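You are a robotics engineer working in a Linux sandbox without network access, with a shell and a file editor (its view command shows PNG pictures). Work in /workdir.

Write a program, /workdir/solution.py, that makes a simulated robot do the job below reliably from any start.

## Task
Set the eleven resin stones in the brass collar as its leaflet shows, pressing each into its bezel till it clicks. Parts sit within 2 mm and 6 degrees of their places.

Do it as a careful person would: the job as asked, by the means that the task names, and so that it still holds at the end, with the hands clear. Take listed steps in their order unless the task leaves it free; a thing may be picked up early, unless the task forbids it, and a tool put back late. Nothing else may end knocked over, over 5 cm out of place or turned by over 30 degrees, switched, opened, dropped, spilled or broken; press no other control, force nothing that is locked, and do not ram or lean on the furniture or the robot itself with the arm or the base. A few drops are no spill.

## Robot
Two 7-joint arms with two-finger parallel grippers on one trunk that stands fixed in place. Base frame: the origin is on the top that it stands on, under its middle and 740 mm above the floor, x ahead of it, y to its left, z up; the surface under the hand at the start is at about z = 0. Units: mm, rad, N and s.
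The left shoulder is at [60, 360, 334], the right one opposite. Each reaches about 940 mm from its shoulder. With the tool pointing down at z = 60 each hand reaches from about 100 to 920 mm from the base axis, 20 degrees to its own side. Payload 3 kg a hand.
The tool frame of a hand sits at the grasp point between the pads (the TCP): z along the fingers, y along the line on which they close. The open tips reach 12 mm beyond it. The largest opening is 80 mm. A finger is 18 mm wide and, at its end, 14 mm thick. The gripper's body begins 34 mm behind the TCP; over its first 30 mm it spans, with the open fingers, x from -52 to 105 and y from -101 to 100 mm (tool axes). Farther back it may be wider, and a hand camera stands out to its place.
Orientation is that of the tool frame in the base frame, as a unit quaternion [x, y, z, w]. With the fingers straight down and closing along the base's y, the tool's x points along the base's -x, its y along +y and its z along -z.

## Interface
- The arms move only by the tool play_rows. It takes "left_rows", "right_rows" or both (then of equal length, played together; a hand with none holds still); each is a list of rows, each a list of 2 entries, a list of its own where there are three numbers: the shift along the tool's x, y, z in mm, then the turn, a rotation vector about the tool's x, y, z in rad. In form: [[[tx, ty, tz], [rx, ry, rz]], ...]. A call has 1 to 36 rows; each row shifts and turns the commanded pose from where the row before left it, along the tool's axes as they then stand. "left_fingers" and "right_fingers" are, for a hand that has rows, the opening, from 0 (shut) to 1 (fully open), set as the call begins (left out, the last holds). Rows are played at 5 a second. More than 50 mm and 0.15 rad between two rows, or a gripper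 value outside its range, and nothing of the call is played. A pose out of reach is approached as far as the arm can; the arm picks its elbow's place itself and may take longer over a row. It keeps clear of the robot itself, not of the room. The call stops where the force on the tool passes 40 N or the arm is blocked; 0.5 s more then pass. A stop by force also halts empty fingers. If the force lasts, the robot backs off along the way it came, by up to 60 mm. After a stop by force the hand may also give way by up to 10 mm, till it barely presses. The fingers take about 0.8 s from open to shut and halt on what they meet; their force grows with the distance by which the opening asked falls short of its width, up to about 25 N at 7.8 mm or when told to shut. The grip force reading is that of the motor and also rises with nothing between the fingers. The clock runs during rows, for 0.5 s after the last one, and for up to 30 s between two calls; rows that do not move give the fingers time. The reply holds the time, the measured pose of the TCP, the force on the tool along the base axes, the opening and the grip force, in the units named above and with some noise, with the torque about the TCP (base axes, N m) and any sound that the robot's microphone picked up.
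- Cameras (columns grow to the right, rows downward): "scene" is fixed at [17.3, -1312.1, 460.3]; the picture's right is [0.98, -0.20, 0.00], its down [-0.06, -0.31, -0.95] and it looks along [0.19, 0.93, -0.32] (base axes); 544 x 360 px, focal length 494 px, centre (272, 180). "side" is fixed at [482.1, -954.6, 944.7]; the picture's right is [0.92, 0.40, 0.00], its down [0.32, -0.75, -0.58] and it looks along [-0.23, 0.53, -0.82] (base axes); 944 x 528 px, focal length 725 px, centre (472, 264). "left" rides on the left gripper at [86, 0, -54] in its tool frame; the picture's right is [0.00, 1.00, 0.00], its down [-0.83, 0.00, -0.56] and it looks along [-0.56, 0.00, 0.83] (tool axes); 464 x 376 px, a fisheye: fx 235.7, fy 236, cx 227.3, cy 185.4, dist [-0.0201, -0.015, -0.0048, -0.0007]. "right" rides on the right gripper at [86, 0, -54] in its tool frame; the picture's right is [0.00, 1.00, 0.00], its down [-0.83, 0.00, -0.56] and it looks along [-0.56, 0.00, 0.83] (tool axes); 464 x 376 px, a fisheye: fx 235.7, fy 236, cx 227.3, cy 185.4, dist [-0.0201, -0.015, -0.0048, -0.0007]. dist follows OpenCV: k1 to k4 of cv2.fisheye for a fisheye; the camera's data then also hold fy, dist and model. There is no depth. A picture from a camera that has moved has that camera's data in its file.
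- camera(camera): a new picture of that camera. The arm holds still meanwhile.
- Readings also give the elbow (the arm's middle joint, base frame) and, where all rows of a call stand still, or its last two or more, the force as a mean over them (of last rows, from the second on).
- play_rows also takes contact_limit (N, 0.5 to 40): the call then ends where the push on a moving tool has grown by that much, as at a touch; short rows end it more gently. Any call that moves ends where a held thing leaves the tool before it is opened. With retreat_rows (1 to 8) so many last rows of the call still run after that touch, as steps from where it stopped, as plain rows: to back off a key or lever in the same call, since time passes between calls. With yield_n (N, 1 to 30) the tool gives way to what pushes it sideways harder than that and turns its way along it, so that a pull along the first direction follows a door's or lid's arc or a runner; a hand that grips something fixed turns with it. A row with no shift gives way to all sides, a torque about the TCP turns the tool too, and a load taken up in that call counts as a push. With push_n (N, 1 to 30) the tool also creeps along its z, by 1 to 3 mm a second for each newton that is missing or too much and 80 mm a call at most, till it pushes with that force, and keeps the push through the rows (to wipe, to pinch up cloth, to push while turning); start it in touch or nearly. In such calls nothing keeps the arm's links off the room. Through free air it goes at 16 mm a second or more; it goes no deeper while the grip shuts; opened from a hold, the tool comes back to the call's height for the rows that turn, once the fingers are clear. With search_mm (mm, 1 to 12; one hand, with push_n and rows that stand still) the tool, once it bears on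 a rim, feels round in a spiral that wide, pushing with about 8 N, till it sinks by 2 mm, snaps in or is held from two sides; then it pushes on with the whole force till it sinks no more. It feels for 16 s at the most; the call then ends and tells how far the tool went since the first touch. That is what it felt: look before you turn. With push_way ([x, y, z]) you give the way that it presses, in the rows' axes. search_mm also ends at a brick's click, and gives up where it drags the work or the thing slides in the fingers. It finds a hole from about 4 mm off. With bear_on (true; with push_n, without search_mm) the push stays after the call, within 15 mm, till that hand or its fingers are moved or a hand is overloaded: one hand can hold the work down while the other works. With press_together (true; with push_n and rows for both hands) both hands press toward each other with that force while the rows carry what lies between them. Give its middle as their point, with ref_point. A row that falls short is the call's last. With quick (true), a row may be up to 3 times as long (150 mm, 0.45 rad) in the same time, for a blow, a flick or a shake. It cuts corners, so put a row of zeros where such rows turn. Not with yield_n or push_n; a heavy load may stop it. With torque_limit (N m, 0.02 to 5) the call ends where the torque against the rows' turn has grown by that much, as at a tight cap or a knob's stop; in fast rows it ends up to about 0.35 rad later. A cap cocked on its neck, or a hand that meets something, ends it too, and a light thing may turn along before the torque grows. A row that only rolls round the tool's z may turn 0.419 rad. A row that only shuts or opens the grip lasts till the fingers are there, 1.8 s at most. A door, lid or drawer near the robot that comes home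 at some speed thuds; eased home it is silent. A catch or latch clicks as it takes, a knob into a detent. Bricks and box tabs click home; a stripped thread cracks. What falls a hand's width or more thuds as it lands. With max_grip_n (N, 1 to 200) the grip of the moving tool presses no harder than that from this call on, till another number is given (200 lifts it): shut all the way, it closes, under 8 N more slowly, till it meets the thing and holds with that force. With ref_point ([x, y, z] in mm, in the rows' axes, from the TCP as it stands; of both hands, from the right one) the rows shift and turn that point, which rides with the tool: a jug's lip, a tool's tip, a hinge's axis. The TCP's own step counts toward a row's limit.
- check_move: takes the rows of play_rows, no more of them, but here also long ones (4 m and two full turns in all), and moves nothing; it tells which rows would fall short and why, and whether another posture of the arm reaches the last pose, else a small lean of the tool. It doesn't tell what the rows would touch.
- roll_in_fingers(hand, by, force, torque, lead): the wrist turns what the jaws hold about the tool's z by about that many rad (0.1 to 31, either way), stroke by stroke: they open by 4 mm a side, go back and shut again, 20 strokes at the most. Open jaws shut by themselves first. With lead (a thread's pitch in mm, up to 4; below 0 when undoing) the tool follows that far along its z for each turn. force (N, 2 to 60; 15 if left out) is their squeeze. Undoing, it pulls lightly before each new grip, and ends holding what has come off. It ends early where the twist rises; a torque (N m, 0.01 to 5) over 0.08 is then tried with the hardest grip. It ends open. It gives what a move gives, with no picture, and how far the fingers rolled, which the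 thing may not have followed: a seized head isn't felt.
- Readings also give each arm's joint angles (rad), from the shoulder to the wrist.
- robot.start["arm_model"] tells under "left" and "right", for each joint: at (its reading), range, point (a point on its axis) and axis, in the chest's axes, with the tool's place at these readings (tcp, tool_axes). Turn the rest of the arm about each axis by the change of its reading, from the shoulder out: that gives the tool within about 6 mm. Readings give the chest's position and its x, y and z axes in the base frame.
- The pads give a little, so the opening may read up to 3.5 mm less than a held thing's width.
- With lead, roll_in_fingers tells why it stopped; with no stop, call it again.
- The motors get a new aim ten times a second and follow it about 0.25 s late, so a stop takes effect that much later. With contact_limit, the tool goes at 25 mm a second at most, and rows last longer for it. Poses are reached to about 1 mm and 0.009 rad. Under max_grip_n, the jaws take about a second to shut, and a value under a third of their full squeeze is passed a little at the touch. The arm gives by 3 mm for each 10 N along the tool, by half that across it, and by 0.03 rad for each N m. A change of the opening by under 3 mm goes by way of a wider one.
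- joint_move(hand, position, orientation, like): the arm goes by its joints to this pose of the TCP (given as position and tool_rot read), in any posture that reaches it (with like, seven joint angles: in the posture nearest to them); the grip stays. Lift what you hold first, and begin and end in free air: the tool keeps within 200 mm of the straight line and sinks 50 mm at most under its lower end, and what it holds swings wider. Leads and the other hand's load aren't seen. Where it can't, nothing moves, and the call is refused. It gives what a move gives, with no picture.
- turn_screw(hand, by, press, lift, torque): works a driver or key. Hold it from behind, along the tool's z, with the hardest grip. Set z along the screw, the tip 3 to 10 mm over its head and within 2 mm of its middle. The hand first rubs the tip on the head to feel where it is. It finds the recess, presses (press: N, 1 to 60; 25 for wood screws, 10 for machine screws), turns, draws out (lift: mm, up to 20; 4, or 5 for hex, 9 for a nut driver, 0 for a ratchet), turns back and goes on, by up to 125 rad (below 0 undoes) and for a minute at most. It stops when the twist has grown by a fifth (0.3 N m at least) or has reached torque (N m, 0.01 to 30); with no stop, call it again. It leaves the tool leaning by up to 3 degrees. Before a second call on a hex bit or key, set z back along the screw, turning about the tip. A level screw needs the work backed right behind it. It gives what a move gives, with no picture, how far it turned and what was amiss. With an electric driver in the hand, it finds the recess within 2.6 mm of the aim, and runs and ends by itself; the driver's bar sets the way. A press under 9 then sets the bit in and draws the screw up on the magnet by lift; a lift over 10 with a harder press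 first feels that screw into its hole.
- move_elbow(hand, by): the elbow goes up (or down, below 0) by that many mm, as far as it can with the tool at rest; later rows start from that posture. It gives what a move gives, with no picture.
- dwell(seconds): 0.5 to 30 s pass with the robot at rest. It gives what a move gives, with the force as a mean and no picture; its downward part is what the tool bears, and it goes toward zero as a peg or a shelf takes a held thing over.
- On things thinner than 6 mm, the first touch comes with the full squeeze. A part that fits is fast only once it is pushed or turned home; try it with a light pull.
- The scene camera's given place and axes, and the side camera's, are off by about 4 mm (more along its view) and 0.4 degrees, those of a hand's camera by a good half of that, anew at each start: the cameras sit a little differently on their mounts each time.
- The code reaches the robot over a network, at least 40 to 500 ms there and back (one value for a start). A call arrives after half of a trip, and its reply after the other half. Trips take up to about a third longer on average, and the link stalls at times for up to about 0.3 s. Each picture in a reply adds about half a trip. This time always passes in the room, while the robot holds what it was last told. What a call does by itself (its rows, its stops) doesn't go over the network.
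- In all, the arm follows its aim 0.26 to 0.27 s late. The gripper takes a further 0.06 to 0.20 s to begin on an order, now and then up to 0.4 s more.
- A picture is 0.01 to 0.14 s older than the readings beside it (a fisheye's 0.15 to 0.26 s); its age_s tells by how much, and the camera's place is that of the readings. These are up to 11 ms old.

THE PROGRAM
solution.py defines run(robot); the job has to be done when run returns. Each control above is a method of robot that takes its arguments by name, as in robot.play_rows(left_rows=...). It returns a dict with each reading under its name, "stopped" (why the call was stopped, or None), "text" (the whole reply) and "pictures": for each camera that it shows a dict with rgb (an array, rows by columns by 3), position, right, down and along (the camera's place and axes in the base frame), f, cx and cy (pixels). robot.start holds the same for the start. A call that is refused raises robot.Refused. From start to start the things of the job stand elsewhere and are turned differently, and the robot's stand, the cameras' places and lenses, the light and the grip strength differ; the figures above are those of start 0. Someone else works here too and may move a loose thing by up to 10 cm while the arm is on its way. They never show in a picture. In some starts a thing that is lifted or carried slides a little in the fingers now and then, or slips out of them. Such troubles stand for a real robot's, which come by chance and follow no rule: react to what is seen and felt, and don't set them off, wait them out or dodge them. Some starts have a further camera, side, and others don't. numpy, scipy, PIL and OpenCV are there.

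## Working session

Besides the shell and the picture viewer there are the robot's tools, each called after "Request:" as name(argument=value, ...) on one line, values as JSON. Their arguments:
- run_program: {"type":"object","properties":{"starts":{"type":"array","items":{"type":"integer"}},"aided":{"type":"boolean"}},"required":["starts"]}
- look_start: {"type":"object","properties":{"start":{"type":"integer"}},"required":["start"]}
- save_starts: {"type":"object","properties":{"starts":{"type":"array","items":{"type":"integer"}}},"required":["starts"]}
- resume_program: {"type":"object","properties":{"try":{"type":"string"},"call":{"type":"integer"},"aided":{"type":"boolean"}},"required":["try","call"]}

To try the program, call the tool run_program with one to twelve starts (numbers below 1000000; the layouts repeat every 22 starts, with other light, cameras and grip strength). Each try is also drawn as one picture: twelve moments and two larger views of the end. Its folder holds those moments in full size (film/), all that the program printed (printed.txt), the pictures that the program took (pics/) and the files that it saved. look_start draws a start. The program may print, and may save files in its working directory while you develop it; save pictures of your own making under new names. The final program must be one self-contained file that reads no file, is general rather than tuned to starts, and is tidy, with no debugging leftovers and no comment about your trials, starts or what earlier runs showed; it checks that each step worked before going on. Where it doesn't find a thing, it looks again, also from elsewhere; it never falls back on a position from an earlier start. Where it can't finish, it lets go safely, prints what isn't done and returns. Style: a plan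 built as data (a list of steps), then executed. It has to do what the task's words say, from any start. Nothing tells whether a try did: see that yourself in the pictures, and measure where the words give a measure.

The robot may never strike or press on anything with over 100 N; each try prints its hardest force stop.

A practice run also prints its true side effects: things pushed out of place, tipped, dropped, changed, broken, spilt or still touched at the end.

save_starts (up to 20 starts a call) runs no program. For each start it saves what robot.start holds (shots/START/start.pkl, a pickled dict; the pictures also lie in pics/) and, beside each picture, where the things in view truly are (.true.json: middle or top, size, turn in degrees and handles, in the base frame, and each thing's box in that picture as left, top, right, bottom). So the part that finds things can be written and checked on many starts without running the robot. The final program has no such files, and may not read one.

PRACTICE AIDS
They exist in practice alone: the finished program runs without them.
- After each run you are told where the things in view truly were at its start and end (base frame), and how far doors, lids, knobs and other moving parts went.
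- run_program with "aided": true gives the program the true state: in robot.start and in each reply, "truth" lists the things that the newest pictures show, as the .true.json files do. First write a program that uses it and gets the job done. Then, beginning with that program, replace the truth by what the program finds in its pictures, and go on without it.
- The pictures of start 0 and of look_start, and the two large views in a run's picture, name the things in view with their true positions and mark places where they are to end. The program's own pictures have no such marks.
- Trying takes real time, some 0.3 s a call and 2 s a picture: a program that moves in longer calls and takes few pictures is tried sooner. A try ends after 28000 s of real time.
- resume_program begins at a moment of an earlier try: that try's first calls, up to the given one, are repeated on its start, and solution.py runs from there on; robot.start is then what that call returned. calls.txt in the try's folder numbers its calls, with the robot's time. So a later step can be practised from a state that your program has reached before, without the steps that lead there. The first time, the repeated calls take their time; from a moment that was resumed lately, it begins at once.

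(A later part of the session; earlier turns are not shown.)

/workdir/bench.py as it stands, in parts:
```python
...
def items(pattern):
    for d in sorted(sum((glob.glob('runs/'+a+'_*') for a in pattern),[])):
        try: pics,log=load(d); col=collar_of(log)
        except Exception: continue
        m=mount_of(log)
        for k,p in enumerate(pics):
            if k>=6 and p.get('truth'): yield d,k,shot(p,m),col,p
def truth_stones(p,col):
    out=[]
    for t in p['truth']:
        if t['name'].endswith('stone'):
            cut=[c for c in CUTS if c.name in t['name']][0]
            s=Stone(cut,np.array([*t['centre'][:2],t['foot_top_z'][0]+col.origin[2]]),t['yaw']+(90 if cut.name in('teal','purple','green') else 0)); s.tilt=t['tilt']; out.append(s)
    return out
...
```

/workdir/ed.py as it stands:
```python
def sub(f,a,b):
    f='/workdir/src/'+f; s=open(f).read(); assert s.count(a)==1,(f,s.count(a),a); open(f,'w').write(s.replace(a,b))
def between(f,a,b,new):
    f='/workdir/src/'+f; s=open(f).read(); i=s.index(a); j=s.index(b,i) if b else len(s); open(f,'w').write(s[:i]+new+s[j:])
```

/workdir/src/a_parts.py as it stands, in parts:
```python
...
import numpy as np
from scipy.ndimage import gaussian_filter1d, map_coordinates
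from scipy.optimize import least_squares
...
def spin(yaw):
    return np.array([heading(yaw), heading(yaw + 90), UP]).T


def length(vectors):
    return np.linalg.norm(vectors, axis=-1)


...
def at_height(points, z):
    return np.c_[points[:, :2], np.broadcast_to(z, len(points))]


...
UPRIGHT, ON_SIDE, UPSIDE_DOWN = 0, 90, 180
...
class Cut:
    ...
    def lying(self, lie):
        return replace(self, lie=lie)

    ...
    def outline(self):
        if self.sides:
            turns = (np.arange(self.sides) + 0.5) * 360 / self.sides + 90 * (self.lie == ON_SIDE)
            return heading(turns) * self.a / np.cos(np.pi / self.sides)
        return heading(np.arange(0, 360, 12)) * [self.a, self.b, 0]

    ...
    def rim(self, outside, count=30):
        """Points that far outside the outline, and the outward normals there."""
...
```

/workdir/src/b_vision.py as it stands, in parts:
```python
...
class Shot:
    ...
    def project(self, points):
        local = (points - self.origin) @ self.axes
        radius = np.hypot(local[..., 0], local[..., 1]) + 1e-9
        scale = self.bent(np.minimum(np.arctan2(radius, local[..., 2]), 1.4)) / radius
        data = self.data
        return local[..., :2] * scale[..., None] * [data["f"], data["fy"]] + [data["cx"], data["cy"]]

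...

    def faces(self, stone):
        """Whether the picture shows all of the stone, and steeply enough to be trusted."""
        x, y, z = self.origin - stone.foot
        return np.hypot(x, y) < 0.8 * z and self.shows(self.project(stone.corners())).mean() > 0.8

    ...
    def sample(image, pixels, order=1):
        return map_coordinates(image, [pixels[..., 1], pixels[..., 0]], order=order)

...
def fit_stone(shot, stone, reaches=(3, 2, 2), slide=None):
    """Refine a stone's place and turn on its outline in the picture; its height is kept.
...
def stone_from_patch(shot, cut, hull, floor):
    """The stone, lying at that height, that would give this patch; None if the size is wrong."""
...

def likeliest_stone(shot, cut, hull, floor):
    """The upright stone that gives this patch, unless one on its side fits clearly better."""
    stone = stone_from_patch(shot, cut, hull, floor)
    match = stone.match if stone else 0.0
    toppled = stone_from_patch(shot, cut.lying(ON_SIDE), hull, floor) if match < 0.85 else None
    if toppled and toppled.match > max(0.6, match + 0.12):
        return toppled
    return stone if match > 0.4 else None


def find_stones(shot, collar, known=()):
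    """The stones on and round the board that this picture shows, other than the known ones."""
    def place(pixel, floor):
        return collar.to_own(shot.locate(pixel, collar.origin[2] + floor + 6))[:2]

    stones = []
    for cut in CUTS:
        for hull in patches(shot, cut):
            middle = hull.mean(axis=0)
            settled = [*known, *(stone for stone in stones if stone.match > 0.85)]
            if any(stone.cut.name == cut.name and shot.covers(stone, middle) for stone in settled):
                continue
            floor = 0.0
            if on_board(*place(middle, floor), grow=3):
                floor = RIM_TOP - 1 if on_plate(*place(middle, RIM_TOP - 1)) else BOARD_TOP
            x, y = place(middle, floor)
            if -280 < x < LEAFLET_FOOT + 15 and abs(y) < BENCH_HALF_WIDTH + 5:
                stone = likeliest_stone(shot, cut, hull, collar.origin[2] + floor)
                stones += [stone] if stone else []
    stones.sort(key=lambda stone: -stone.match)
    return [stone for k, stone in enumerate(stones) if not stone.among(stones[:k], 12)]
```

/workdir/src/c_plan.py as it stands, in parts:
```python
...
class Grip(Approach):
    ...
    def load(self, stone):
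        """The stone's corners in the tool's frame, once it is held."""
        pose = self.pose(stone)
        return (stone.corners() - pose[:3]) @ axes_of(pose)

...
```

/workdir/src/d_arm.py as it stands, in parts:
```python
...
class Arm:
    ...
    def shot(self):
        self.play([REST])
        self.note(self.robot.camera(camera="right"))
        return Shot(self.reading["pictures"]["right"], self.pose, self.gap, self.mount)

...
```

```bash
cd /workdir && sed -n '470,503p;575,595p' runs/027_start28/log.txt | grep -v "rows=1 " | cut -c1-190; echo; sed -n '133,158p;310,338p;400,440p' runs/027_start41/log.txt | grep -v "rows=1 " | cut -c1-190
```

```text
WAY Grip(turn=np.float64(0.0), pitch=25, lean=1.0, play=3.0, height=3.0, lowest=0.0, tip_to=None)
  #425 rows=3 t606 [ 393.7 -538.7   33.7   42.5   25.     0.1] F[ 0.5  0.4 -0.2] g21.5 q3 -0.3 
  #426 rows=2 t607 [ 392.8 -538.6   32.6   42.    25.     0.1] F[-1.1  0.2  0.1] g21.5 q3 -0.3 
  #427 rows=9 contact_limit=5 t610 [ 387.7 -542.8   20.6   42.2   25.2   -0.1] F[0.1 0.8 0.5] g21.5 q3 -0.3 
  #428 rows=2 t611 [ 387.1 -542.2   19.2   42.2   25.2   -0.1] F[ 0.8  0.  -0.3] g21.5 q3 -0.3 
  #429 rows=4 fingers=0.0 t612 [ 387.1 -542.2   19.2   42.2   25.2   -0.1] F[-0.1  0.1  0.2] g13.0 q3 -0.3 
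  #430 rows=6 t614 [ 404.  -527.6   65.9   42.2   25.2   -0.1] F[ 0.7  0.3 -0.5] g13.0 q3 -0.2 
  #432 rows=13 t618 [ 397.2 -586.4   66.3  -33.3   24.9    0.3] F[-0.   0.3  0.2] g13.0 q3 -0.3 
  #434 picture 68
saw ['or[ 319.9 -557.8]53/0.98', 'te[ 339.7 -633.5]134/0.88'] of 11
  #435 rows=4 t620 [ 382.8 -579.2   30.3  -33.8   25.    -0.2] F[0.7 0.3 0.3] g13.0 q3 -0.3 
  #436 rows=16 contact_limit=3 t624 [ 380.  -573.8   19.2  -33.8   25.1   -0.1] F[0.8 0.6 0.6] g13.0 q3 -0.2 stopped in row 13 (right hand): the force on the tool changed by as much as was a
  #437 rows=4 fingers=0.27 t625 [ 380.  -573.8   19.2  -33.8   25.    -0.2] F[0.1 0.1 0. ] g22.4 q3 -0.2 
  #438 rows=6 t627 [ 397.4 -586.6   65.6  -33.8   25.    -0.2] F[-0.2 -0.2 -0.7] g22.4 q3 -0.3 
  #440 picture 69
saw ['pu[ 380.6 -575.7]147/1.00', 'or[ 320.2 -557.9]53/0.98', 'te[ 340.  -633.8]133/0.90'] of 12
look purple [ 380.6 -575.7    1.3] minus truth [-1.4 -0.7  1.3] 1.28 1.00
  #442 rows=22 fingers=0.39 t634 [ 377.3 -580.9   68.2   57.1  -32.    -0.1] F[ 0.1  0.  -0. ] g31.0 q3 0.6 
  #443 rows=3 t636 [ 378.7 -580.7   32.2   57.2  -32.1    0.2] F[-0.3 -0.4  0. ] g31.0 q3 0.5 
  #444 rows=2 t636 [ 376.7 -581.5   30.7   57.2  -32.1    0.2] F[ 0.4 -0.5 -0.2] g31.0 q3 0.5 
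  #445 rows=2 t638 [ 377.2 -580.3   31.7   57.2  -32.1   -0.3] F[-0.1  0.1 -0.4] g31.0 q3 0.5 
  #446 rows=8 contact_limit=5 t640 [ 375.5 -581.7   19.3   57.2  -32.1    0.2] F[ 0.   0.4 -0.8] g31.0 q3 0.5 
  #447 rows=2 t641 [ 378.  -580.4   16.6   57.2  -31.6    0.1] F[-0.4  1.7  0.5] g31.0 q3 0.5 
  #448 rows=2 t642 [ 376.5 -580.5   17.4   57.3  -32.3   -0.3] F[-0.2 -0.4 -0.1] g31.0 q3 0.5 
  #449 rows=4 fingers=0.0 t643 [ 376.5 -580.5   17.3   57.2  -32.2   -0.4] F[ 0.1  0.1 -0.1] g20.9 q3 0.5 
  #450 rows=6 t645 [ 377.2 -581.3   67.8   57.2  -32.2   -0.4] F[ 0.5 -0.2  0.2] g20.9 q3 0.5 
  #452 rows=33 t648 [ 378.9 -582.9   67.3   10.9   -7.1    0. ] F[-0.7 -0.4 -0.1] g0.1 q3 0.2 stopped in row 12 (right hand): the held thing left the tool; the commanded pose is now the meas
SETBACK stopped in row 12 (right hand): the held thing left the tool; the commanded pose is now the measured one
  #453 rows=4 fingers=0.05 t650 [ 378.8 -582.9   67.2   10.9   -7.1    0. ] F[-0.2 -0.   0. ] g3.8 q3 0.2 
  #455 rows=9 t653 [ 367.3 -558.1  206.    -0.1   25.1   -0.1] F[-0.5  0.3  0.7] g3.8 q3 -0.1 
  #457 picture 70
  #523 rows=4 fingers=0.0 t734 [ 379.9 -145.1   18.4  -56.4   25.2    0. ] F[-0.1 -0.   0.2] g11.3 q3 0.6 
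  #524 rows=6 t736 [ 391.2 -163.8   66.7  -56.4   25.2    0. ] F[ 0.2 -0.3 -0.5] g11.3 q3 0.6 
  #526 rows=22 t742 [ 379.1 -143.7   66.    91.2   25.2    0. ] F[-0.1  0.4 -0.3] g11.3 q3 0.6 
  #528 picture 81
saw ['gr[ 287.6 -163. ]39/1.00', 'gr[ 352.5 -236.1]27/1.00'] of 10
  #529 rows=4 t744 [ 378.9 -161.1   28.8   91.7   24.9   -0.2] F[ 0.6  0.1 -0.2] g11.3 q3 0.5 
  #530 rows=14 contact_limit=3 t748 [ 379.3 -167.2   18.1   91.2   25.2    0. ] F[ 0.1 -0.3  0.8] g11.2 q3 0.5 
  #531 rows=4 fingers=0.24 t749 [ 379.3 -167.1   18.1   91.2   25.2    0. ] F[-0.1 -0.3 -0.1] g19.2 q3 0.5 
  #532 rows=6 t751 [ 377.3 -143.5   65.4   91.2   25.2    0. ] F[ 1.6 -0.3 -1.1] g19.2 q3 0.6 
  #534 picture 82
saw ['re90[ 377.7 -167.1]91/1.00', 'gr[ 352.6 -236.2]28/1.00', 'gr[ 287.9 -163.3]40/0.96'] of 11
look red [ 377.7 -167.1    1.3] minus truth [-1.3 -0.1 -0.7] -26.92 1.00 lie 90 tilt 91
  #536 rows=22 fingers=0.3 t758 [ 372.7 -168.    66.5    1.   -32.1    0.3] F[ 0.1 -0.1  0.2] g24.4 q3 -0.9 
  #537 rows=2 t759 [ 373.  -167.6   60.3    1.1  -31.8   -0.2] F[ 0.4 -0.4  0. ] g24.4 q3 -0.9 right hand out of reach, approached as far as the arm can: row 1 (row 1: joint 6 at its end (1 
SETBACK the arm stopped 29 mm short
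  #538 rows=4 fingers=0.35 t761 [ 373.  -167.6   60.3    1.   -31.8   -0.3] F[0.2 0.  0. ] g28.1 q3 -0.9 
  #539 rows=2 t762 [ 372.4 -168.5   66.7    1.   -31.8   -0.3] F[-0.4  0.4  0.2] g28.1 q3 -0.9 
  #540 by=200 t763 [ 372.4 -168.    66.8    1.1  -31.8   -0.2] F[-0.4  0.1 -0.5] g28.1 q3 -0.7 right hand out of reach, approached as far as the arm can: row 1
  #542 rows=26 t769 [ 362.6 -560.   209.6   -0.2   25.2   -0. ] F[ 0.3 -0.5  0.4] g28.1 q3 -1.3 

EXP knocked teal 1 lie 180 true 172
  #125 rows=5 t193 [ 436.6 -385.5   74.9   -3.5   25.3   -0.1] F[0.4 0.  0.6] g37.5 q3 0.6 
  #127 picture 21
VIEW teal 21 {'name': 'oval teal stone', 'centre': [381.0, -380.0, 6.0], 'size': [22.0, 30.0, 13.0], 'yaw': 98.0, 'tilt': 172, 'foot_top_z': [-2.0, 14.0]}
  #129 rows=9 t197 [ 382.5 -381.9   64.6  -44.1   24.7    0.4] F[-0.3  0.2  0. ] g37.5 q3 0.6 
  #131 picture 22
VIEW teal 22 {'name': 'oval teal stone', 'centre': [381.0, -380.0, 6.0], 'size': [22.0, 30.0, 13.0], 'yaw': 98.0, 'tilt': 172, 'foot_top_z': [-2.0, 14.0]}
  #133 rows=12 t201 [ 342.1 -400.7   64.1   26.4   25.2    0.2] F[ 0.3 -0.1  0.1] g37.5 q3 0.5 
  #135 picture 23
VIEW teal 23 {'name': 'oval teal stone', 'centre': [381.0, -380.0, 6.0], 'size': [22.0, 30.0, 13.0], 'yaw': 98.0, 'tilt': 172, 'foot_top_z': [-2.0, 14.0]}
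  #137 rows=7 t205 [ 404.4 -383.    70.3   -4.    24.8   -0.2] F[0.2 0.2 0.4] g37.5 q3 0.6 
  #139 picture 24
saw ['te[ 381.7 -381.4]10/1.00', 'pu[ 294.3 -349.4]10/0.98'] of 12
look teal [ 381.7 -381.4    1.3] minus truth [ 0.7 -1.4  1.3] 2.27 1.00 lie 0 tilt 172
  #141 rows=16 fingers=0.47 t211 [ 383.4 -390.3   66.   -79.9   48.9    0. ] F[-0.1  0.1 -0.2] g37.5 q3 0.6 
  #142 rows=2 t212 [ 382.5 -390.1   31.6  -79.3   49.5   -0.2] F[ 0.6 -0.5  0.1] g37.5 q3 0.5 
  #143 rows=8 contact_limit=5 t214 [ 383.9 -390.1   18.2  -79.9   48.9    0.1] F[ 0.5 -0.5  0. ] g37.5 q3 0.5 
  #144 rows=4 fingers=0.0 t216 [ 383.6 -391.    18.3  -79.9   48.9    0.1] F[-0.1  0.1  0.1] g0.1 q3 0.5 
SETBACK the fingers shut to 0 mm on the teal stone
  #145 rows=4 fingers=0.05 t218 [ 383.6 -391.    18.2  -79.9   48.9    0.1] F[0.1 0.1 0.1] g3.9 q3 0.5 
  #146 rows=5 t220 [ 383.4 -389.7   65.4  -79.9   48.9    0.1] F[-0.7 -0.2 -0.8] g3.9 q3 0.5 
  #148 rows=16 t224 [ 365.9 -361.7  205.9   -0.2   25.2    0.1] F[-0.3 -0.1  0.1] g3.9 q3 0.7 
saw ['pu[157.6  28.3]107/1.00', 'gr[166.6 -58.4]44/0.94'] of 11
look purple [157.6  28.3   1.3] 106.68 1.00
WAY Grip(turn=np.float64(-90.0), pitch=25, lean=1.0, play=3.0, height=3.0, lowest=0.0, tip_to=None)
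  #286 rows=3 t437 [163.3  29.6  32.7  16.4  24.7  -0.1] F[ 0.8 -0.3  0.1] g29.0 q3 0.4 
  #287 rows=9 contact_limit=5 t440 [156.4  28.   19.7  16.9  24.9  -0.1] F[0.5 0.1 0.6] g29.0 q3 0.4 
  #288 rows=4 fingers=0.0 t441 [156.5  28.   19.7  16.9  24.9  -0.1] F[ 0.2 -0.2  0. ] g21.6 q3 0.4 
  #289 rows=6 t443 [177.2  34.3  66.1  16.9  24.9  -0.1] F[ 0.5  0.3 -0.4] g21.6 q3 0.4 
  #291 rows=7 t447 [301.9  35.1  66.    0.9  25.3  -0. ] F[0.5 0.  0. ] g21.6 q3 0.3 
  #293 picture 51
saw ['re[237.7 -29.3]-6/0.96', 'gr[168.  -56.8]43/0.62'] of 10
  #294 rows=4 t450 [284.7  34.   30.    0.5  24.8   0.2] F[0.  0.5 0.6] g21.6 q3 0.3 
  #295 rows=14 contact_limit=3 t453 [279.8  34.2  19.7   0.7  25.   -0.1] F[ 0.4 -0.6  1.2] g21.6 q3 0.3 stopped in row 11 (right hand): the force on the tool changed by as much as was asked
  #296 rows=4 fingers=0.36 t455 [279.9  34.2  19.7   0.7  25.   -0.1] F[-0.1 -0.1  0.1] g28.2 q3 0.3 
  #297 rows=6 t457 [301.9  33.7  66.    0.7  25.   -0.1] F[0.4 0.3 0.9] g28.2 q3 0.3 
  #299 picture 52
saw ['pu[281.4  32.8]91/1.00', 're[238.  -29.5]-4/0.83', 'gr[168.2 -56.9]47/0.58'] of 11
look purple [281.4  32.8   1.3] 91.25 1.00
  #301 rows=7 fingers=0.39 t461 [290.2  34.1  66.4   1.4  48.8   0.2] F[-0.4 -0.2  0.5] g30.7 q3 0.4 
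  #302 rows=2 t462 [290.   33.1  31.6   1.4  49.5  -0.1] F[ 0.5 -0.1  0.5] g30.7 q3 0.3 
  #303 rows=8 contact_limit=5 t465 [291.5  32.5  17.5   1.   49.   -0.3] F[-0.1  0.8  0.4] g30.7 q3 0.3 
  #304 rows=2 t466 [290.   33.1  17.7   1.4  48.8   0.2] F[ 0.1 -0.1  0.4] g30.7 q3 0.3 
  #305 rows=4 fingers=0.0 t468 [290.1  33.1  17.7   1.4  48.8   0.2] F[ 0.   0.2 -0.1] g0.2 q3 0.3 
SETBACK the fingers shut to 0 mm on the purple stone
  #306 rows=4 fingers=0.05 t470 [290.1  33.   17.6   1.4  48.8   0.2] F[ 0.1 -0.1  0.2] g4.3 q3 0.3 
  #307 rows=6 t471 [290.   32.9  65.9   1.4  48.7   0.3] F[-0.4 -0.2  0.2] g4.3 q3 0.4 
  #309 rows=16 t476 [ 365.1 -361.   207.1    0.    25.2   -0.2] F[ 0.2 -0.6  0.6] g4.3 q3 -0.0 
  #366 rows=13 push_n=6.0 t570 [349.6  16.4  23.5  22.2  30.   -0.1] F[-0.7 -1.   2.8] g79.9 q3 -0.0 
  #367 rows=6 t572 [372.2  25.5  66.9  22.2  30.   -0.1] F[-0.7 -0.3  0.5] g79.9 q3 -0.1 
  #369 picture 64
saw ['or[339.6  -6.2]81/1.00', 'pu[266.   33.4]166/0.96', 're[340.9  67.9]5/0.81'] of 11
look red [340.9  67.9   1.3] 325.09 0.81
  #371 rows=13 fingers=0.3 t578 [349.7  63.1  64.8 -35.1  48.9  -0.1] F[-0.   0.1  0.4] g23.7 q3 0.0 
  #372 rows=2 t579 [348.   62.7  32.5 -34.9  49.1   0.2] F[-1.2  1.1  0.1] g23.7 q3 0.0 
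  #373 rows=2 t580 [347.8  62.8  31.1 -34.9  48.9  -0.3] F[ 0.4 -0.2 -1.3] g23.7 q3 0.0 
  #374 rows=8 contact_limit=5 t583 [348.1  62.4  17.4 -34.9  49.1   0.2] F[ 0.2  0.  -1.1] g23.7 q3 0.0 
  #375 rows=4 fingers=0.0 t584 [348.1  62.4  17.4 -34.9  49.1   0.2] F[-0.2  0.2 -0.2] g14.6 q3 0.0 
  #376 rows=6 t586 [347.9  62.2  66.7 -34.9  49.1   0.2] F[-1.1  0.3  0. ] g14.6 q3 0.0 
  #378 rows=25 t592 [336.9  68.3  67.3  50.  -25.3  -0.1] F[-0.4 -0.7  0.4] g0.0 q3 -0.3 stopped in row 23 (right hand): the held thing left the tool; the commanded pose is now the measured 
SETBACK stopped in row 23 (right hand): the held thing left the tool; the commanded pose is now the measured one
  #379 rows=4 fingers=0.05 t594 [337.9  67.9  67.5  49.9 -25.2  -0.1] F[0.1 0.1 0.1] g4.1 q3 -0.3 
  #381 rows=16 t598 [ 365.7 -360.8  206.3    0.1   25.     0.1] F[-0.3 -0.9  0.2] g4.1 q3 -0.6 
  #383 picture 65
saw ['te[ 361.7 -353.6]35/1.00', 'or[ 231.3 -436. ]52/1.00', 'pu[ 294.4 -349.3]8/1.00', 'bl[ 181.5 -284.9]11/1.00', 're[ 108.4 -258.4]-8/0.90'] of 11
  #385 rows=8 t603 [ 354.1 -190.4  205.     0.1   25.     0.1] F[-0.3  0.3  0.1] g4.1 q3 -0.4 
  #387 picture 66
saw ['te[ 361.7 -356.2]37/1.00', 'pu[ 294.5 -349.9]5/1.00', 're[ 107.7 -258. ]5/1.00', 'bl[ 200.1 -141.1]-4/1.00', 'gr[166.5 -58.7]46/1.00', 'bl[ 181.5 -284.5]33/0.94', 'pu[266.8  32.6]160/0
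  #389 rows=8 t607 [367.  -20.3 205.   -0.3  25.1  -0.2] F[-0.1  0.8  0. ] g4.1 q3 -0.2 
  #391 picture 67
saw ['or[339.8  -5.8]81/1.00', 'pu[266.3  33.4]167/1.00', 'gr[166.7 -58.2]46/1.00', 'bl[ 199.4 -141.3]2/0.92', 're[368.3  82.9]11/0.90'] of 11
  #393 rows=11 t612 [ 212.2 -122.5   69.9   57.8   25.     0.2] F[ 0.  -0.  -0.3] g4.1 q3 -0.0 
  #395 picture 68
saw ['bl[ 200.2 -140.9]-5/0.98', 'bl[ 181.  -282.5]83/0.79'] of 11
look blue [ 200.2 -140.9    1.3] 2.23 0.98
  #397 rows=17 fingers=0.36 t619 [ 193.6 -135.8   66.7  142.1   49.2   -0.2] F[0.2 0.  0.2] g29.0 q3 0.0 
  #398 rows=3 t621 [ 193.1 -135.4   31.7  142.4   48.9    0.2] F[-0.1 -0.3 -0.2] g29.0 q3 -0.0 
  #399 rows=8 contact_limit=5 t623 [ 193.  -134.7   17.4  142.4   48.9    0.2] F[-1.   0.6 -0.2] g29.0 q3 -0.0 
  #400 rows=4 fingers=0.0 t625 [ 192.9 -134.7   17.3  142.4   49.4   -0.1] F[ 0.   0.1 -0.2] g0.1 q3 -0.0 
SETBACK the fingers shut to 0 mm on the blue stone
  #401 rows=4 fingers=0.05 t626 [ 192.9 -134.7   17.3  142.4   49.4   -0.1] F[0.1 0.2 0.2] g4.1 q3 -0.0 
  #402 rows=6 t628 [ 193.2 -135.7   65.5  142.    49.2   -0.1] F[ 0.5 -0.4  0.3] g4.1 q3 0.0 
  #404 rows=24 t634 [ 365.4 -360.4  206.7   -0.1   25.1   -0.1] F[ 0.5 -0.2  0.1] g4.1 q3 -0.6 
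```

```bash
cd /workdir && cat dv.py && cat > ud.py <<'EOF'
exec(open('bench.py').read().split("if __name__")[0])
rows=collections.defaultdict(list)
for d,k,s,col,p in items(sys.argv[1:]):
    for t in truth_stones(p,col):
        if length(s.origin-t.foot)<185 and s.faces(t) and t.foot[2]<5 and (t.tilt>150 or t.tilt<4):
            c=s.project(t.foot+[0,0,8]); r=26
            im=cv2.getRectSubPix(np.ascontiguousarray(p['rgb'][...,::-1]),(2*r,2*r),(float(c[0]),float(c[1])))
            rows[(t.cut.name,t.tilt>150)].append(cv2.resize(im,None,fx=2.4,fy=2.4,interpolation=cv2.INTER_CUBIC))
out=[]
for key in sorted(rows):
    v=rows[key]; print(key,len(v)); v=[v[i] for i in np.linspace(0,len(v)-1,11).astype(int)]; out.append(np.hstack(v))
cv2.imwrite('v/a.png',np.vstack(out))
EOF
OMP_NUM_THREADS=1 python ud.py 027 026
```

```text
import pickle,glob,time,sys,collections,re
exec(open('src/a_parts.py').read()+open('src/b_vision.py').read())
from montage import montage
np.set_printoptions(suppress=True,linewidth=200,precision=2)
def load(d):
    pics=pickle.load(open(d+'/pics.pkl','rb')); log=open(d+'/log.txt').read()
    return pics,log
def nums(s): return [float(x) for x in re.findall(r'-?\d+\.?\d*',s)]
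def mount_of(log):
    m=re.search(r'^mount (.*)',log,re.M)
    return np.array(nums(m.group(1))) if m else np.zeros(6)
def shot(p,m=np.zeros(6)): return Shot(p,pose_of(p['tcp'],p['quat']),p['gap'],m)
def held_pics(log):
    L=log.split('\n'); return [int(L[i-1].split()[-1]) for i,l in enumerate(L) if l.startswith('collar ')]
def crop(img,c,r=45,k=4):
    x,y=int(c[0]),int(c[1]); P=cv2.copyMakeBorder(img,r,r,r,r,0)[y:y+2*r,x:x+2*r]
    return cv2.resize(P.clip(0,255).astype(np.uint8)[...,::-1],None,fx=k,fy=k,interpolation=cv2.INTER_CUBIC)
('blue', False) 20
('blue', True) 4
('green', False) 48
('green', True) 9
('orange', False) 51
('orange', True) 4
('purple', False) 75
('red', False) 38
('teal', False) 14
('teal', True) 10
```

View /workdir/v/a.png

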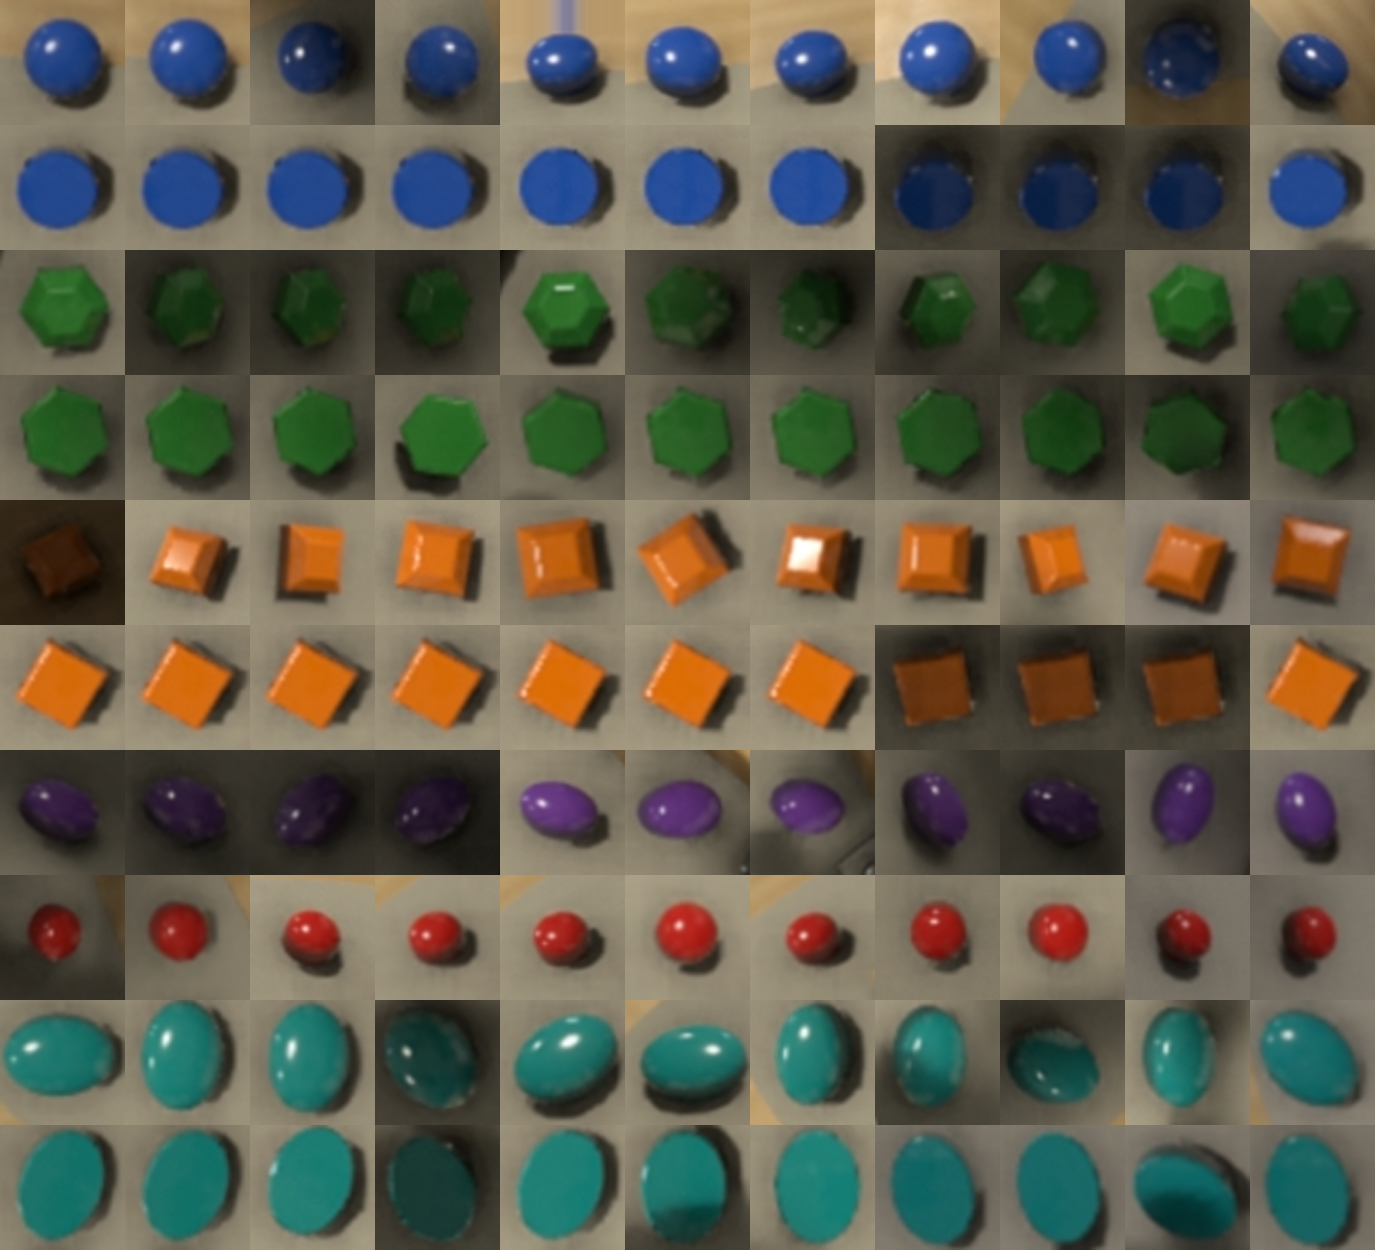

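```bash
cd /workdir && cat > ud2.py <<'EOF'
exec(open('bench.py').read().split("if __name__")[0])
def scores(s,st):
    top=at_height(0.72*st.cut.outline(),st.cut.thickness-1)@spin(st.yaw).T+st.foot
    mask=np.zeros(s.hue.shape,np.uint8); cv2.fillConvexPoly(mask,cv2.convexHull(np.round(s.project(top)).astype(np.int32)),1)
    v=s.rgb.mean(axis=2); out=[]
    for a,b in ((0.7,1.4),(0.9,1.3)):
        band=cv2.GaussianBlur(v,(0,0),a)-cv2.GaussianBlur(v,(0,0),b)
        out.append(100*np.abs(band[mask>0]).max()/(v[mask>0].mean()+10))
    H=[cv2.Sobel(cv2.GaussianBlur(v,(0,0),0.6),cv2.CV_32F,*o,ksize=3) for o in ((2,0),(0,2),(1,1))]
    e=np.abs(H[0]+H[1])/2+np.sqrt(((H[0]-H[1])/2)**2+H[2]**2)
    out.append(100*e[mask>0].max()/4/(v[mask>0].mean()+10))
    out.append(100*np.percentile(e[mask>0],90)/4/(v[mask>0].mean()+10))
    return out
R=collections.defaultdict(list)
for d,k,s,col,p in items(sys.argv[1:]):
    for t in truth_stones(p,col):
        off=s.origin-t.foot
        if length(off)<175 and np.hypot(*off[:2])<0.3*off[2] and s.faces(t) and t.foot[2]<5 and (t.tilt>150 or t.tilt<4):
            f=fit_stone(s,t,(4,3,2,2))
            if f.match>0.7: R[(t.cut.name,t.tilt>150)].append((*scores(s,f),d[5:],k))
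pickle.dump(R,open('/tmp/ud.pkl','wb'))
for key in sorted(R):
    v=np.array([r[:4] for r in R[key]]); print(key,len(v),*[np.percentile(v[:,i],[0,5,50] if not key[1] else [0,50,100]).round(1) for i in range(4)])
EOF
OMP_NUM_THREADS=1 python ud2.py 027 026 025 024 021
```

```text
('blue', False) 63 [26.7 30.4 51.7] [16.2 18.1 30. ] [29.2 34.8 58. ] [ 5.   5.9 18.4]
('blue', True) 3 [1.  2.8 5.2] [0.6 1.7 3. ] [2.1 3.5 8.9] [1.  1.1 1.2]
('green', False) 59 [ 5.7  6.4 11.3] [3.2 3.5 6.3] [ 9.5 11.4 19. ] [4.5 5.  6.5]
('green', True) 7 [2.4 3.9 4.7] [1.4 2.4 2.8] [ 3.8  4.6 12.2] [1.5 1.9 2.9]
('orange', False) 108 [3.5 4.1 7.8] [2.  2.4 4.4] [ 5.   6.7 12.3] [3.3 3.8 6.3]
('orange', True) 3 [5.4 6.5 6.8] [3.1 3.6 4. ] [10.9 12.9 17.3] [1.6 1.9 2.9]
('purple', False) 158 [16.5 25.2 39.5] [ 9.2 14.2 22.1] [23.4 29.  50.7] [ 3.2  4.4 11.9]
('purple', True) 1 [3.3 3.3 3.3] [2. 2. 2.] [6.3 6.3 6.3] [2.5 2.5 2.5]
('red', False) 69 [24.9 29.4 42.7] [14.2 16.6 24.3] [26.5 32.2 49.4] [10.2 12.6 18.8]
('teal', False) 60 [22.9 23.8 34.9] [13.6 14.2 20.7] [21.3 24.5 41.9] [2.  2.2 9. ]
('teal', True) 6 [0.8 1.2 6.5] [0.5 0.7 3.9] [ 1.7  1.9 11.9] [1.  1.1 1.1]
```

```bash
cd /workdir && cat > ud2.py <<'EOF'
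exec(open('bench.py').read().split("if __name__")[0])
from scipy.ndimage import gaussian_laplace
def scores(s,st):
    out=[]
    for sc in (0.6,0.68):
      pts=np.vstack([at_height(r*np.vstack([st.cut.outline()*(1-w)+np.roll(st.cut.outline(),1,0)*w for w in np.arange(0,1,len(st.cut.outline())/60)]),st.cut.thickness) for r in np.linspace(0.1,sc,12)])@spin(st.yaw).T+st.foot
      px=s.project(pts)
      v=s.rgb.mean(axis=2)
      for sg in (0.8,1.1):
        e=s.sample(gaussian_laplace(v,sg),px); e=e-np.median(e)
        out.append(100*np.sqrt(np.mean(e**2))/(s.sample(v,px).mean()+10))
    return out
R=collections.defaultdict(list)
for d,k,s,col,p in items(sys.argv[1:]):
    for t in truth_stones(p,col):
        off=s.origin-t.foot
        if length(off)<175 and np.hypot(*off[:2])<0.3*off[2] and s.faces(t) and t.foot[2]<5 and (t.tilt>150 or t.tilt<4):
            f=fit_stone(s,t,(4,3,2,2))
            if f.match>0.7: R[(t.cut.name,t.tilt>150)].append((*scores(s,f),d[5:],k))
pickle.dump(R,open('/tmp/ud.pkl','wb'))
for key in sorted(R):
    v=np.array([r[:4] for r in R[key]]); print(key,len(v),*[np.percentile(v[:,i],[0,5,50] if not key[1] else [0,50,100]).round(2) for i in range(4)])
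EOF
OMP_NUM_THREADS=1 python ud2.py 027 026 025 024 021 016
```

```text
('blue', False) 83 [ 4.35  5.85 12.45] [3.18 4.28 9.21] [ 5.27  6.3  12.05] [3.83 4.76 8.99]
('blue', True) 3 [0.44 0.51 0.61] [0.23 0.29 0.4 ] [0.47 0.6  0.64] [0.26 0.4  0.52]
('green', False) 78 [1.95 2.19 3.24] [1.46 1.58 2.31] [2.11 2.47 3.34] [1.57 1.79 2.43]
('green', True) 7 [0.65 0.95 1.66] [0.34 0.59 1.22] [0.68 1.   1.6 ] [0.46 0.63 1.18]
('orange', False) 134 [1.45 1.63 2.67] [1.09 1.23 1.98] [1.58 1.85 2.92] [1.18 1.37 2.15]
('orange', True) 3 [0.46 0.47 0.55] [0.32 0.35 0.55] [0.78 0.83 1.43] [0.74 0.79 1.22]
('purple', False) 178 [2.67 3.14 6.91] [1.9  2.29 4.84] [3.76 4.28 6.97] [2.57 3.07 4.81]
('purple', True) 1 [1.03 1.03 1.03] [0.56 0.56 0.56] [1.12 1.12 1.12] [0.67 0.67 0.67]
('red', False) 87 [ 2.91  6.65 11.07] [2.15 4.9  7.71] [ 3.18  6.53 10.82] [2.37 4.83 7.42]
('teal', False) 70 [1.23 1.38 4.88] [0.93 1.03 4.01] [2.77 3.14 5.2 ] [2.1  2.31 4.  ]
('teal', True) 6 [0.48 0.56 0.6 ] [0.26 0.34 0.37] [0.5  0.55 0.61] [0.28 0.34 0.37]
```

```bash
cd /workdir && python - <<'EOF'
from ed import *
sub('a_parts.py','from scipy.ndimage import gaussian_filter1d, map_coordinates','from scipy.ndimage import gaussian_filter1d, gaussian_laplace, map_coordinates')
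between('b_vision.py','def likeliest_stone(','def find_stones(','''def relief(shot, stone):
    """The contrast of facets and highlights on a stone's top, in per cent; its underside has none."""
    cut = stone.cut
    rings = [scale * cut.rim(0)[0] for scale in np.linspace(0.1, 0.6 if cut.sides else 0.7, 12)]
    pixels = shot.project(at_height(np.vstack(rings), cut.thickness) @ spin(stone.yaw).T + stone.foot)
    grey = shot.rgb.mean(axis=2)
    return 100 * shot.sample(gaussian_laplace(grey, 1.1), pixels).std() / (shot.sample(grey, pixels).mean() + 10)


def likeliest_stone(shot, cut, hull, floor):
    """The stone that gives this patch: upright, unless the picture clearly tells otherwise."""
    stone = stone_from_patch(shot, cut, hull, floor)
    match = stone.match if stone else 0.0
    toppled = stone_from_patch(shot, cut.lying(ON_SIDE), hull, floor) if match < 0.85 else None
    if toppled and toppled.match > max(0.6, match + 0.12):
        return toppled
    if match > 0.7 and shot.faces(stone, steepness=0.45) and length(shot.origin - stone.foot) < 175:
        if relief(shot, stone) < 0.75:
            return fit_stone(shot, replace(stone, cut=cut.lying(UPSIDE_DOWN)))
    return stone if match > 0.4 else None


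''')
sub('b_vision.py','''    def faces(self, stone):''','''    def faces(self, stone, steepness=0.8):''')
sub('b_vision.py','np.hypot(x, y) < 0.8 * z','np.hypot(x, y) < steepness * z')
sub('b_vision.py','steepness=0.8','obliquity=0.8'); sub('b_vision.py','< steepness * z','< obliquity * z'); sub('b_vision.py','steepness=0.45','obliquity=0.45')
EOF
cat > ud2.py <<'EOF'
exec(open('bench.py').read().split("if __name__")[0])
R=collections.defaultdict(list)
for d,k,s,col,p in items(sys.argv[1:]):
    for t in truth_stones(p,col):
        off=s.origin-t.foot
        if length(off)<175 and s.faces(t,0.45) and t.foot[2]<5 and (t.tilt>150 or t.tilt<4):
            f=fit_stone(s,t,(4,3,2,2))
            if f.match>0.7: R[(t.cut.name,t.tilt>150)].append((relief(s,f),d[5:],k))
for key in sorted(R):
    v=np.array([r[0] for r in R[key]]); print(key,len(v),np.percentile(v,[0,5,50]).round(2) if not key[1] else np.sort(v).round(2), min(R[key])[1:])
EOF
OMP_NUM_THREADS=1 python ud2.py 027 026 025 024 021 016
```

```text
('blue', False) 142 [3.35 4.58 8.98] ('024_start34', 24)
('blue', True) 4 [0.3  0.4  0.68 1.33] ('027_start28', 88)
('green', False) 173 [1.38 1.55 2.5 ] ('016_start41', 68)
('green', True) 9 [0.31 0.35 0.43 0.51 0.58 0.77 0.93 1.02 1.21] ('026_start28', 16)
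('orange', False) 249 [0.92 1.1  2.02] ('021_start30', 54)
('orange', True) 4 [0.31 0.35 0.54 0.69] ('027_start28', 53)
('purple', False) 267 [2.58 3.03 5.02] ('027_start28', 31)
('purple', True) 5 [0.71 0.95 1.04 1.29 1.36] ('021_start25', 36)
('red', False) 204 [2.44 4.76 7.29] ('016_start41', 19)
('teal', False) 76 [2.32 2.69 4.26] ('021_start37', 81)
('teal', True) 10 [0.29 0.33 0.34 0.35 0.37 0.4  0.42 0.49 1.14 2.14] ('027_start28', 24)
```

```bash
cd /workdir && python - <<'EOF'
import pickle,glob
s=pickle.load(open(sorted(glob.glob('shots/*/start.pkl'))[0],'rb'))
for j in s['arm_model']['right']['joints'] if isinstance(s['arm_model']['right'],dict) and 'joints' in s['arm_model']['right'] else [s['arm_model']['right']]: print(j)
EOF
grep -n "#53[5-7] " runs/027_start28/log.txt | cut -c1-330; grep -h "check right" runs/02*/log.txt | sed 's/.*(row [0-9]*: //' | cut -c1-60 | sort | uniq -c | sort -rn | head
```

```text
{'at': [-1.4954, -0.38694, -0.05131, 2.47453, -0.02217, 1.05383, -1.53188], 'range': [[-2.86234, 2.86234], [-1.72788, 1.72788], [-2.86234, 2.86234], [0.10472, 3.03687], [-2.86234, 2.86234], [-0.57596, 3.12414], [-3.64774, 2.07694]], 'point': [[60.0, -360.0, 0.0], [60.0, -360.0, 0.0], [51.0, -241.1, 292.7], [52.5, -317.5, 323.8], [65.3, -691.8, 205.6], [65.3, -691.8, 205.6], [68.7, -779.8, 98.6]], 'axis': [[0.0, 0.0, 1.0], [0.9972, 0.0754, 0.0], [-0.0284, 0.3764, 0.926], [0.9994, 0.0279, 0.0194], [0.0338, -0.8686, -0.4944], [0.9992, 0.0389, 0.0], [0.0, 0.0001, -1.0]], 'slides': [False, False, False, False, False, False, False], 'tcp': [68.7, -779.8, -1.4], 'tool_axes': [[-1.0, 0.0001, 0.0], [0.0001, 1.0, 0.0001], [0.0, 0.0001, -1.0]]}
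589:  #536 rows=22 fingers=0.3 t758 [ 372.7 -168.    66.5    1.   -32.1    0.3] F[ 0.1 -0.1  0.2] g24.4 q3 -0.9 
590:  #537 rows=2 t759 [ 373.  -167.6   60.3    1.1  -31.8   -0.2] F[ 0.4 -0.4  0. ] g24.4 q3 -0.9 right hand out of reach, approached as far as the arm can: row 1 (row 1: joint 6 at its end (1 is at the shoulder); short by 31.0 
      1 the arm would meet the robot's body; short by 24.0 mm and 0.
      1 the arm would meet the robot's body; short by 22.0 mm and 0.
      1 the arm would meet the robot's body; short by 16.0 mm and 0.
```

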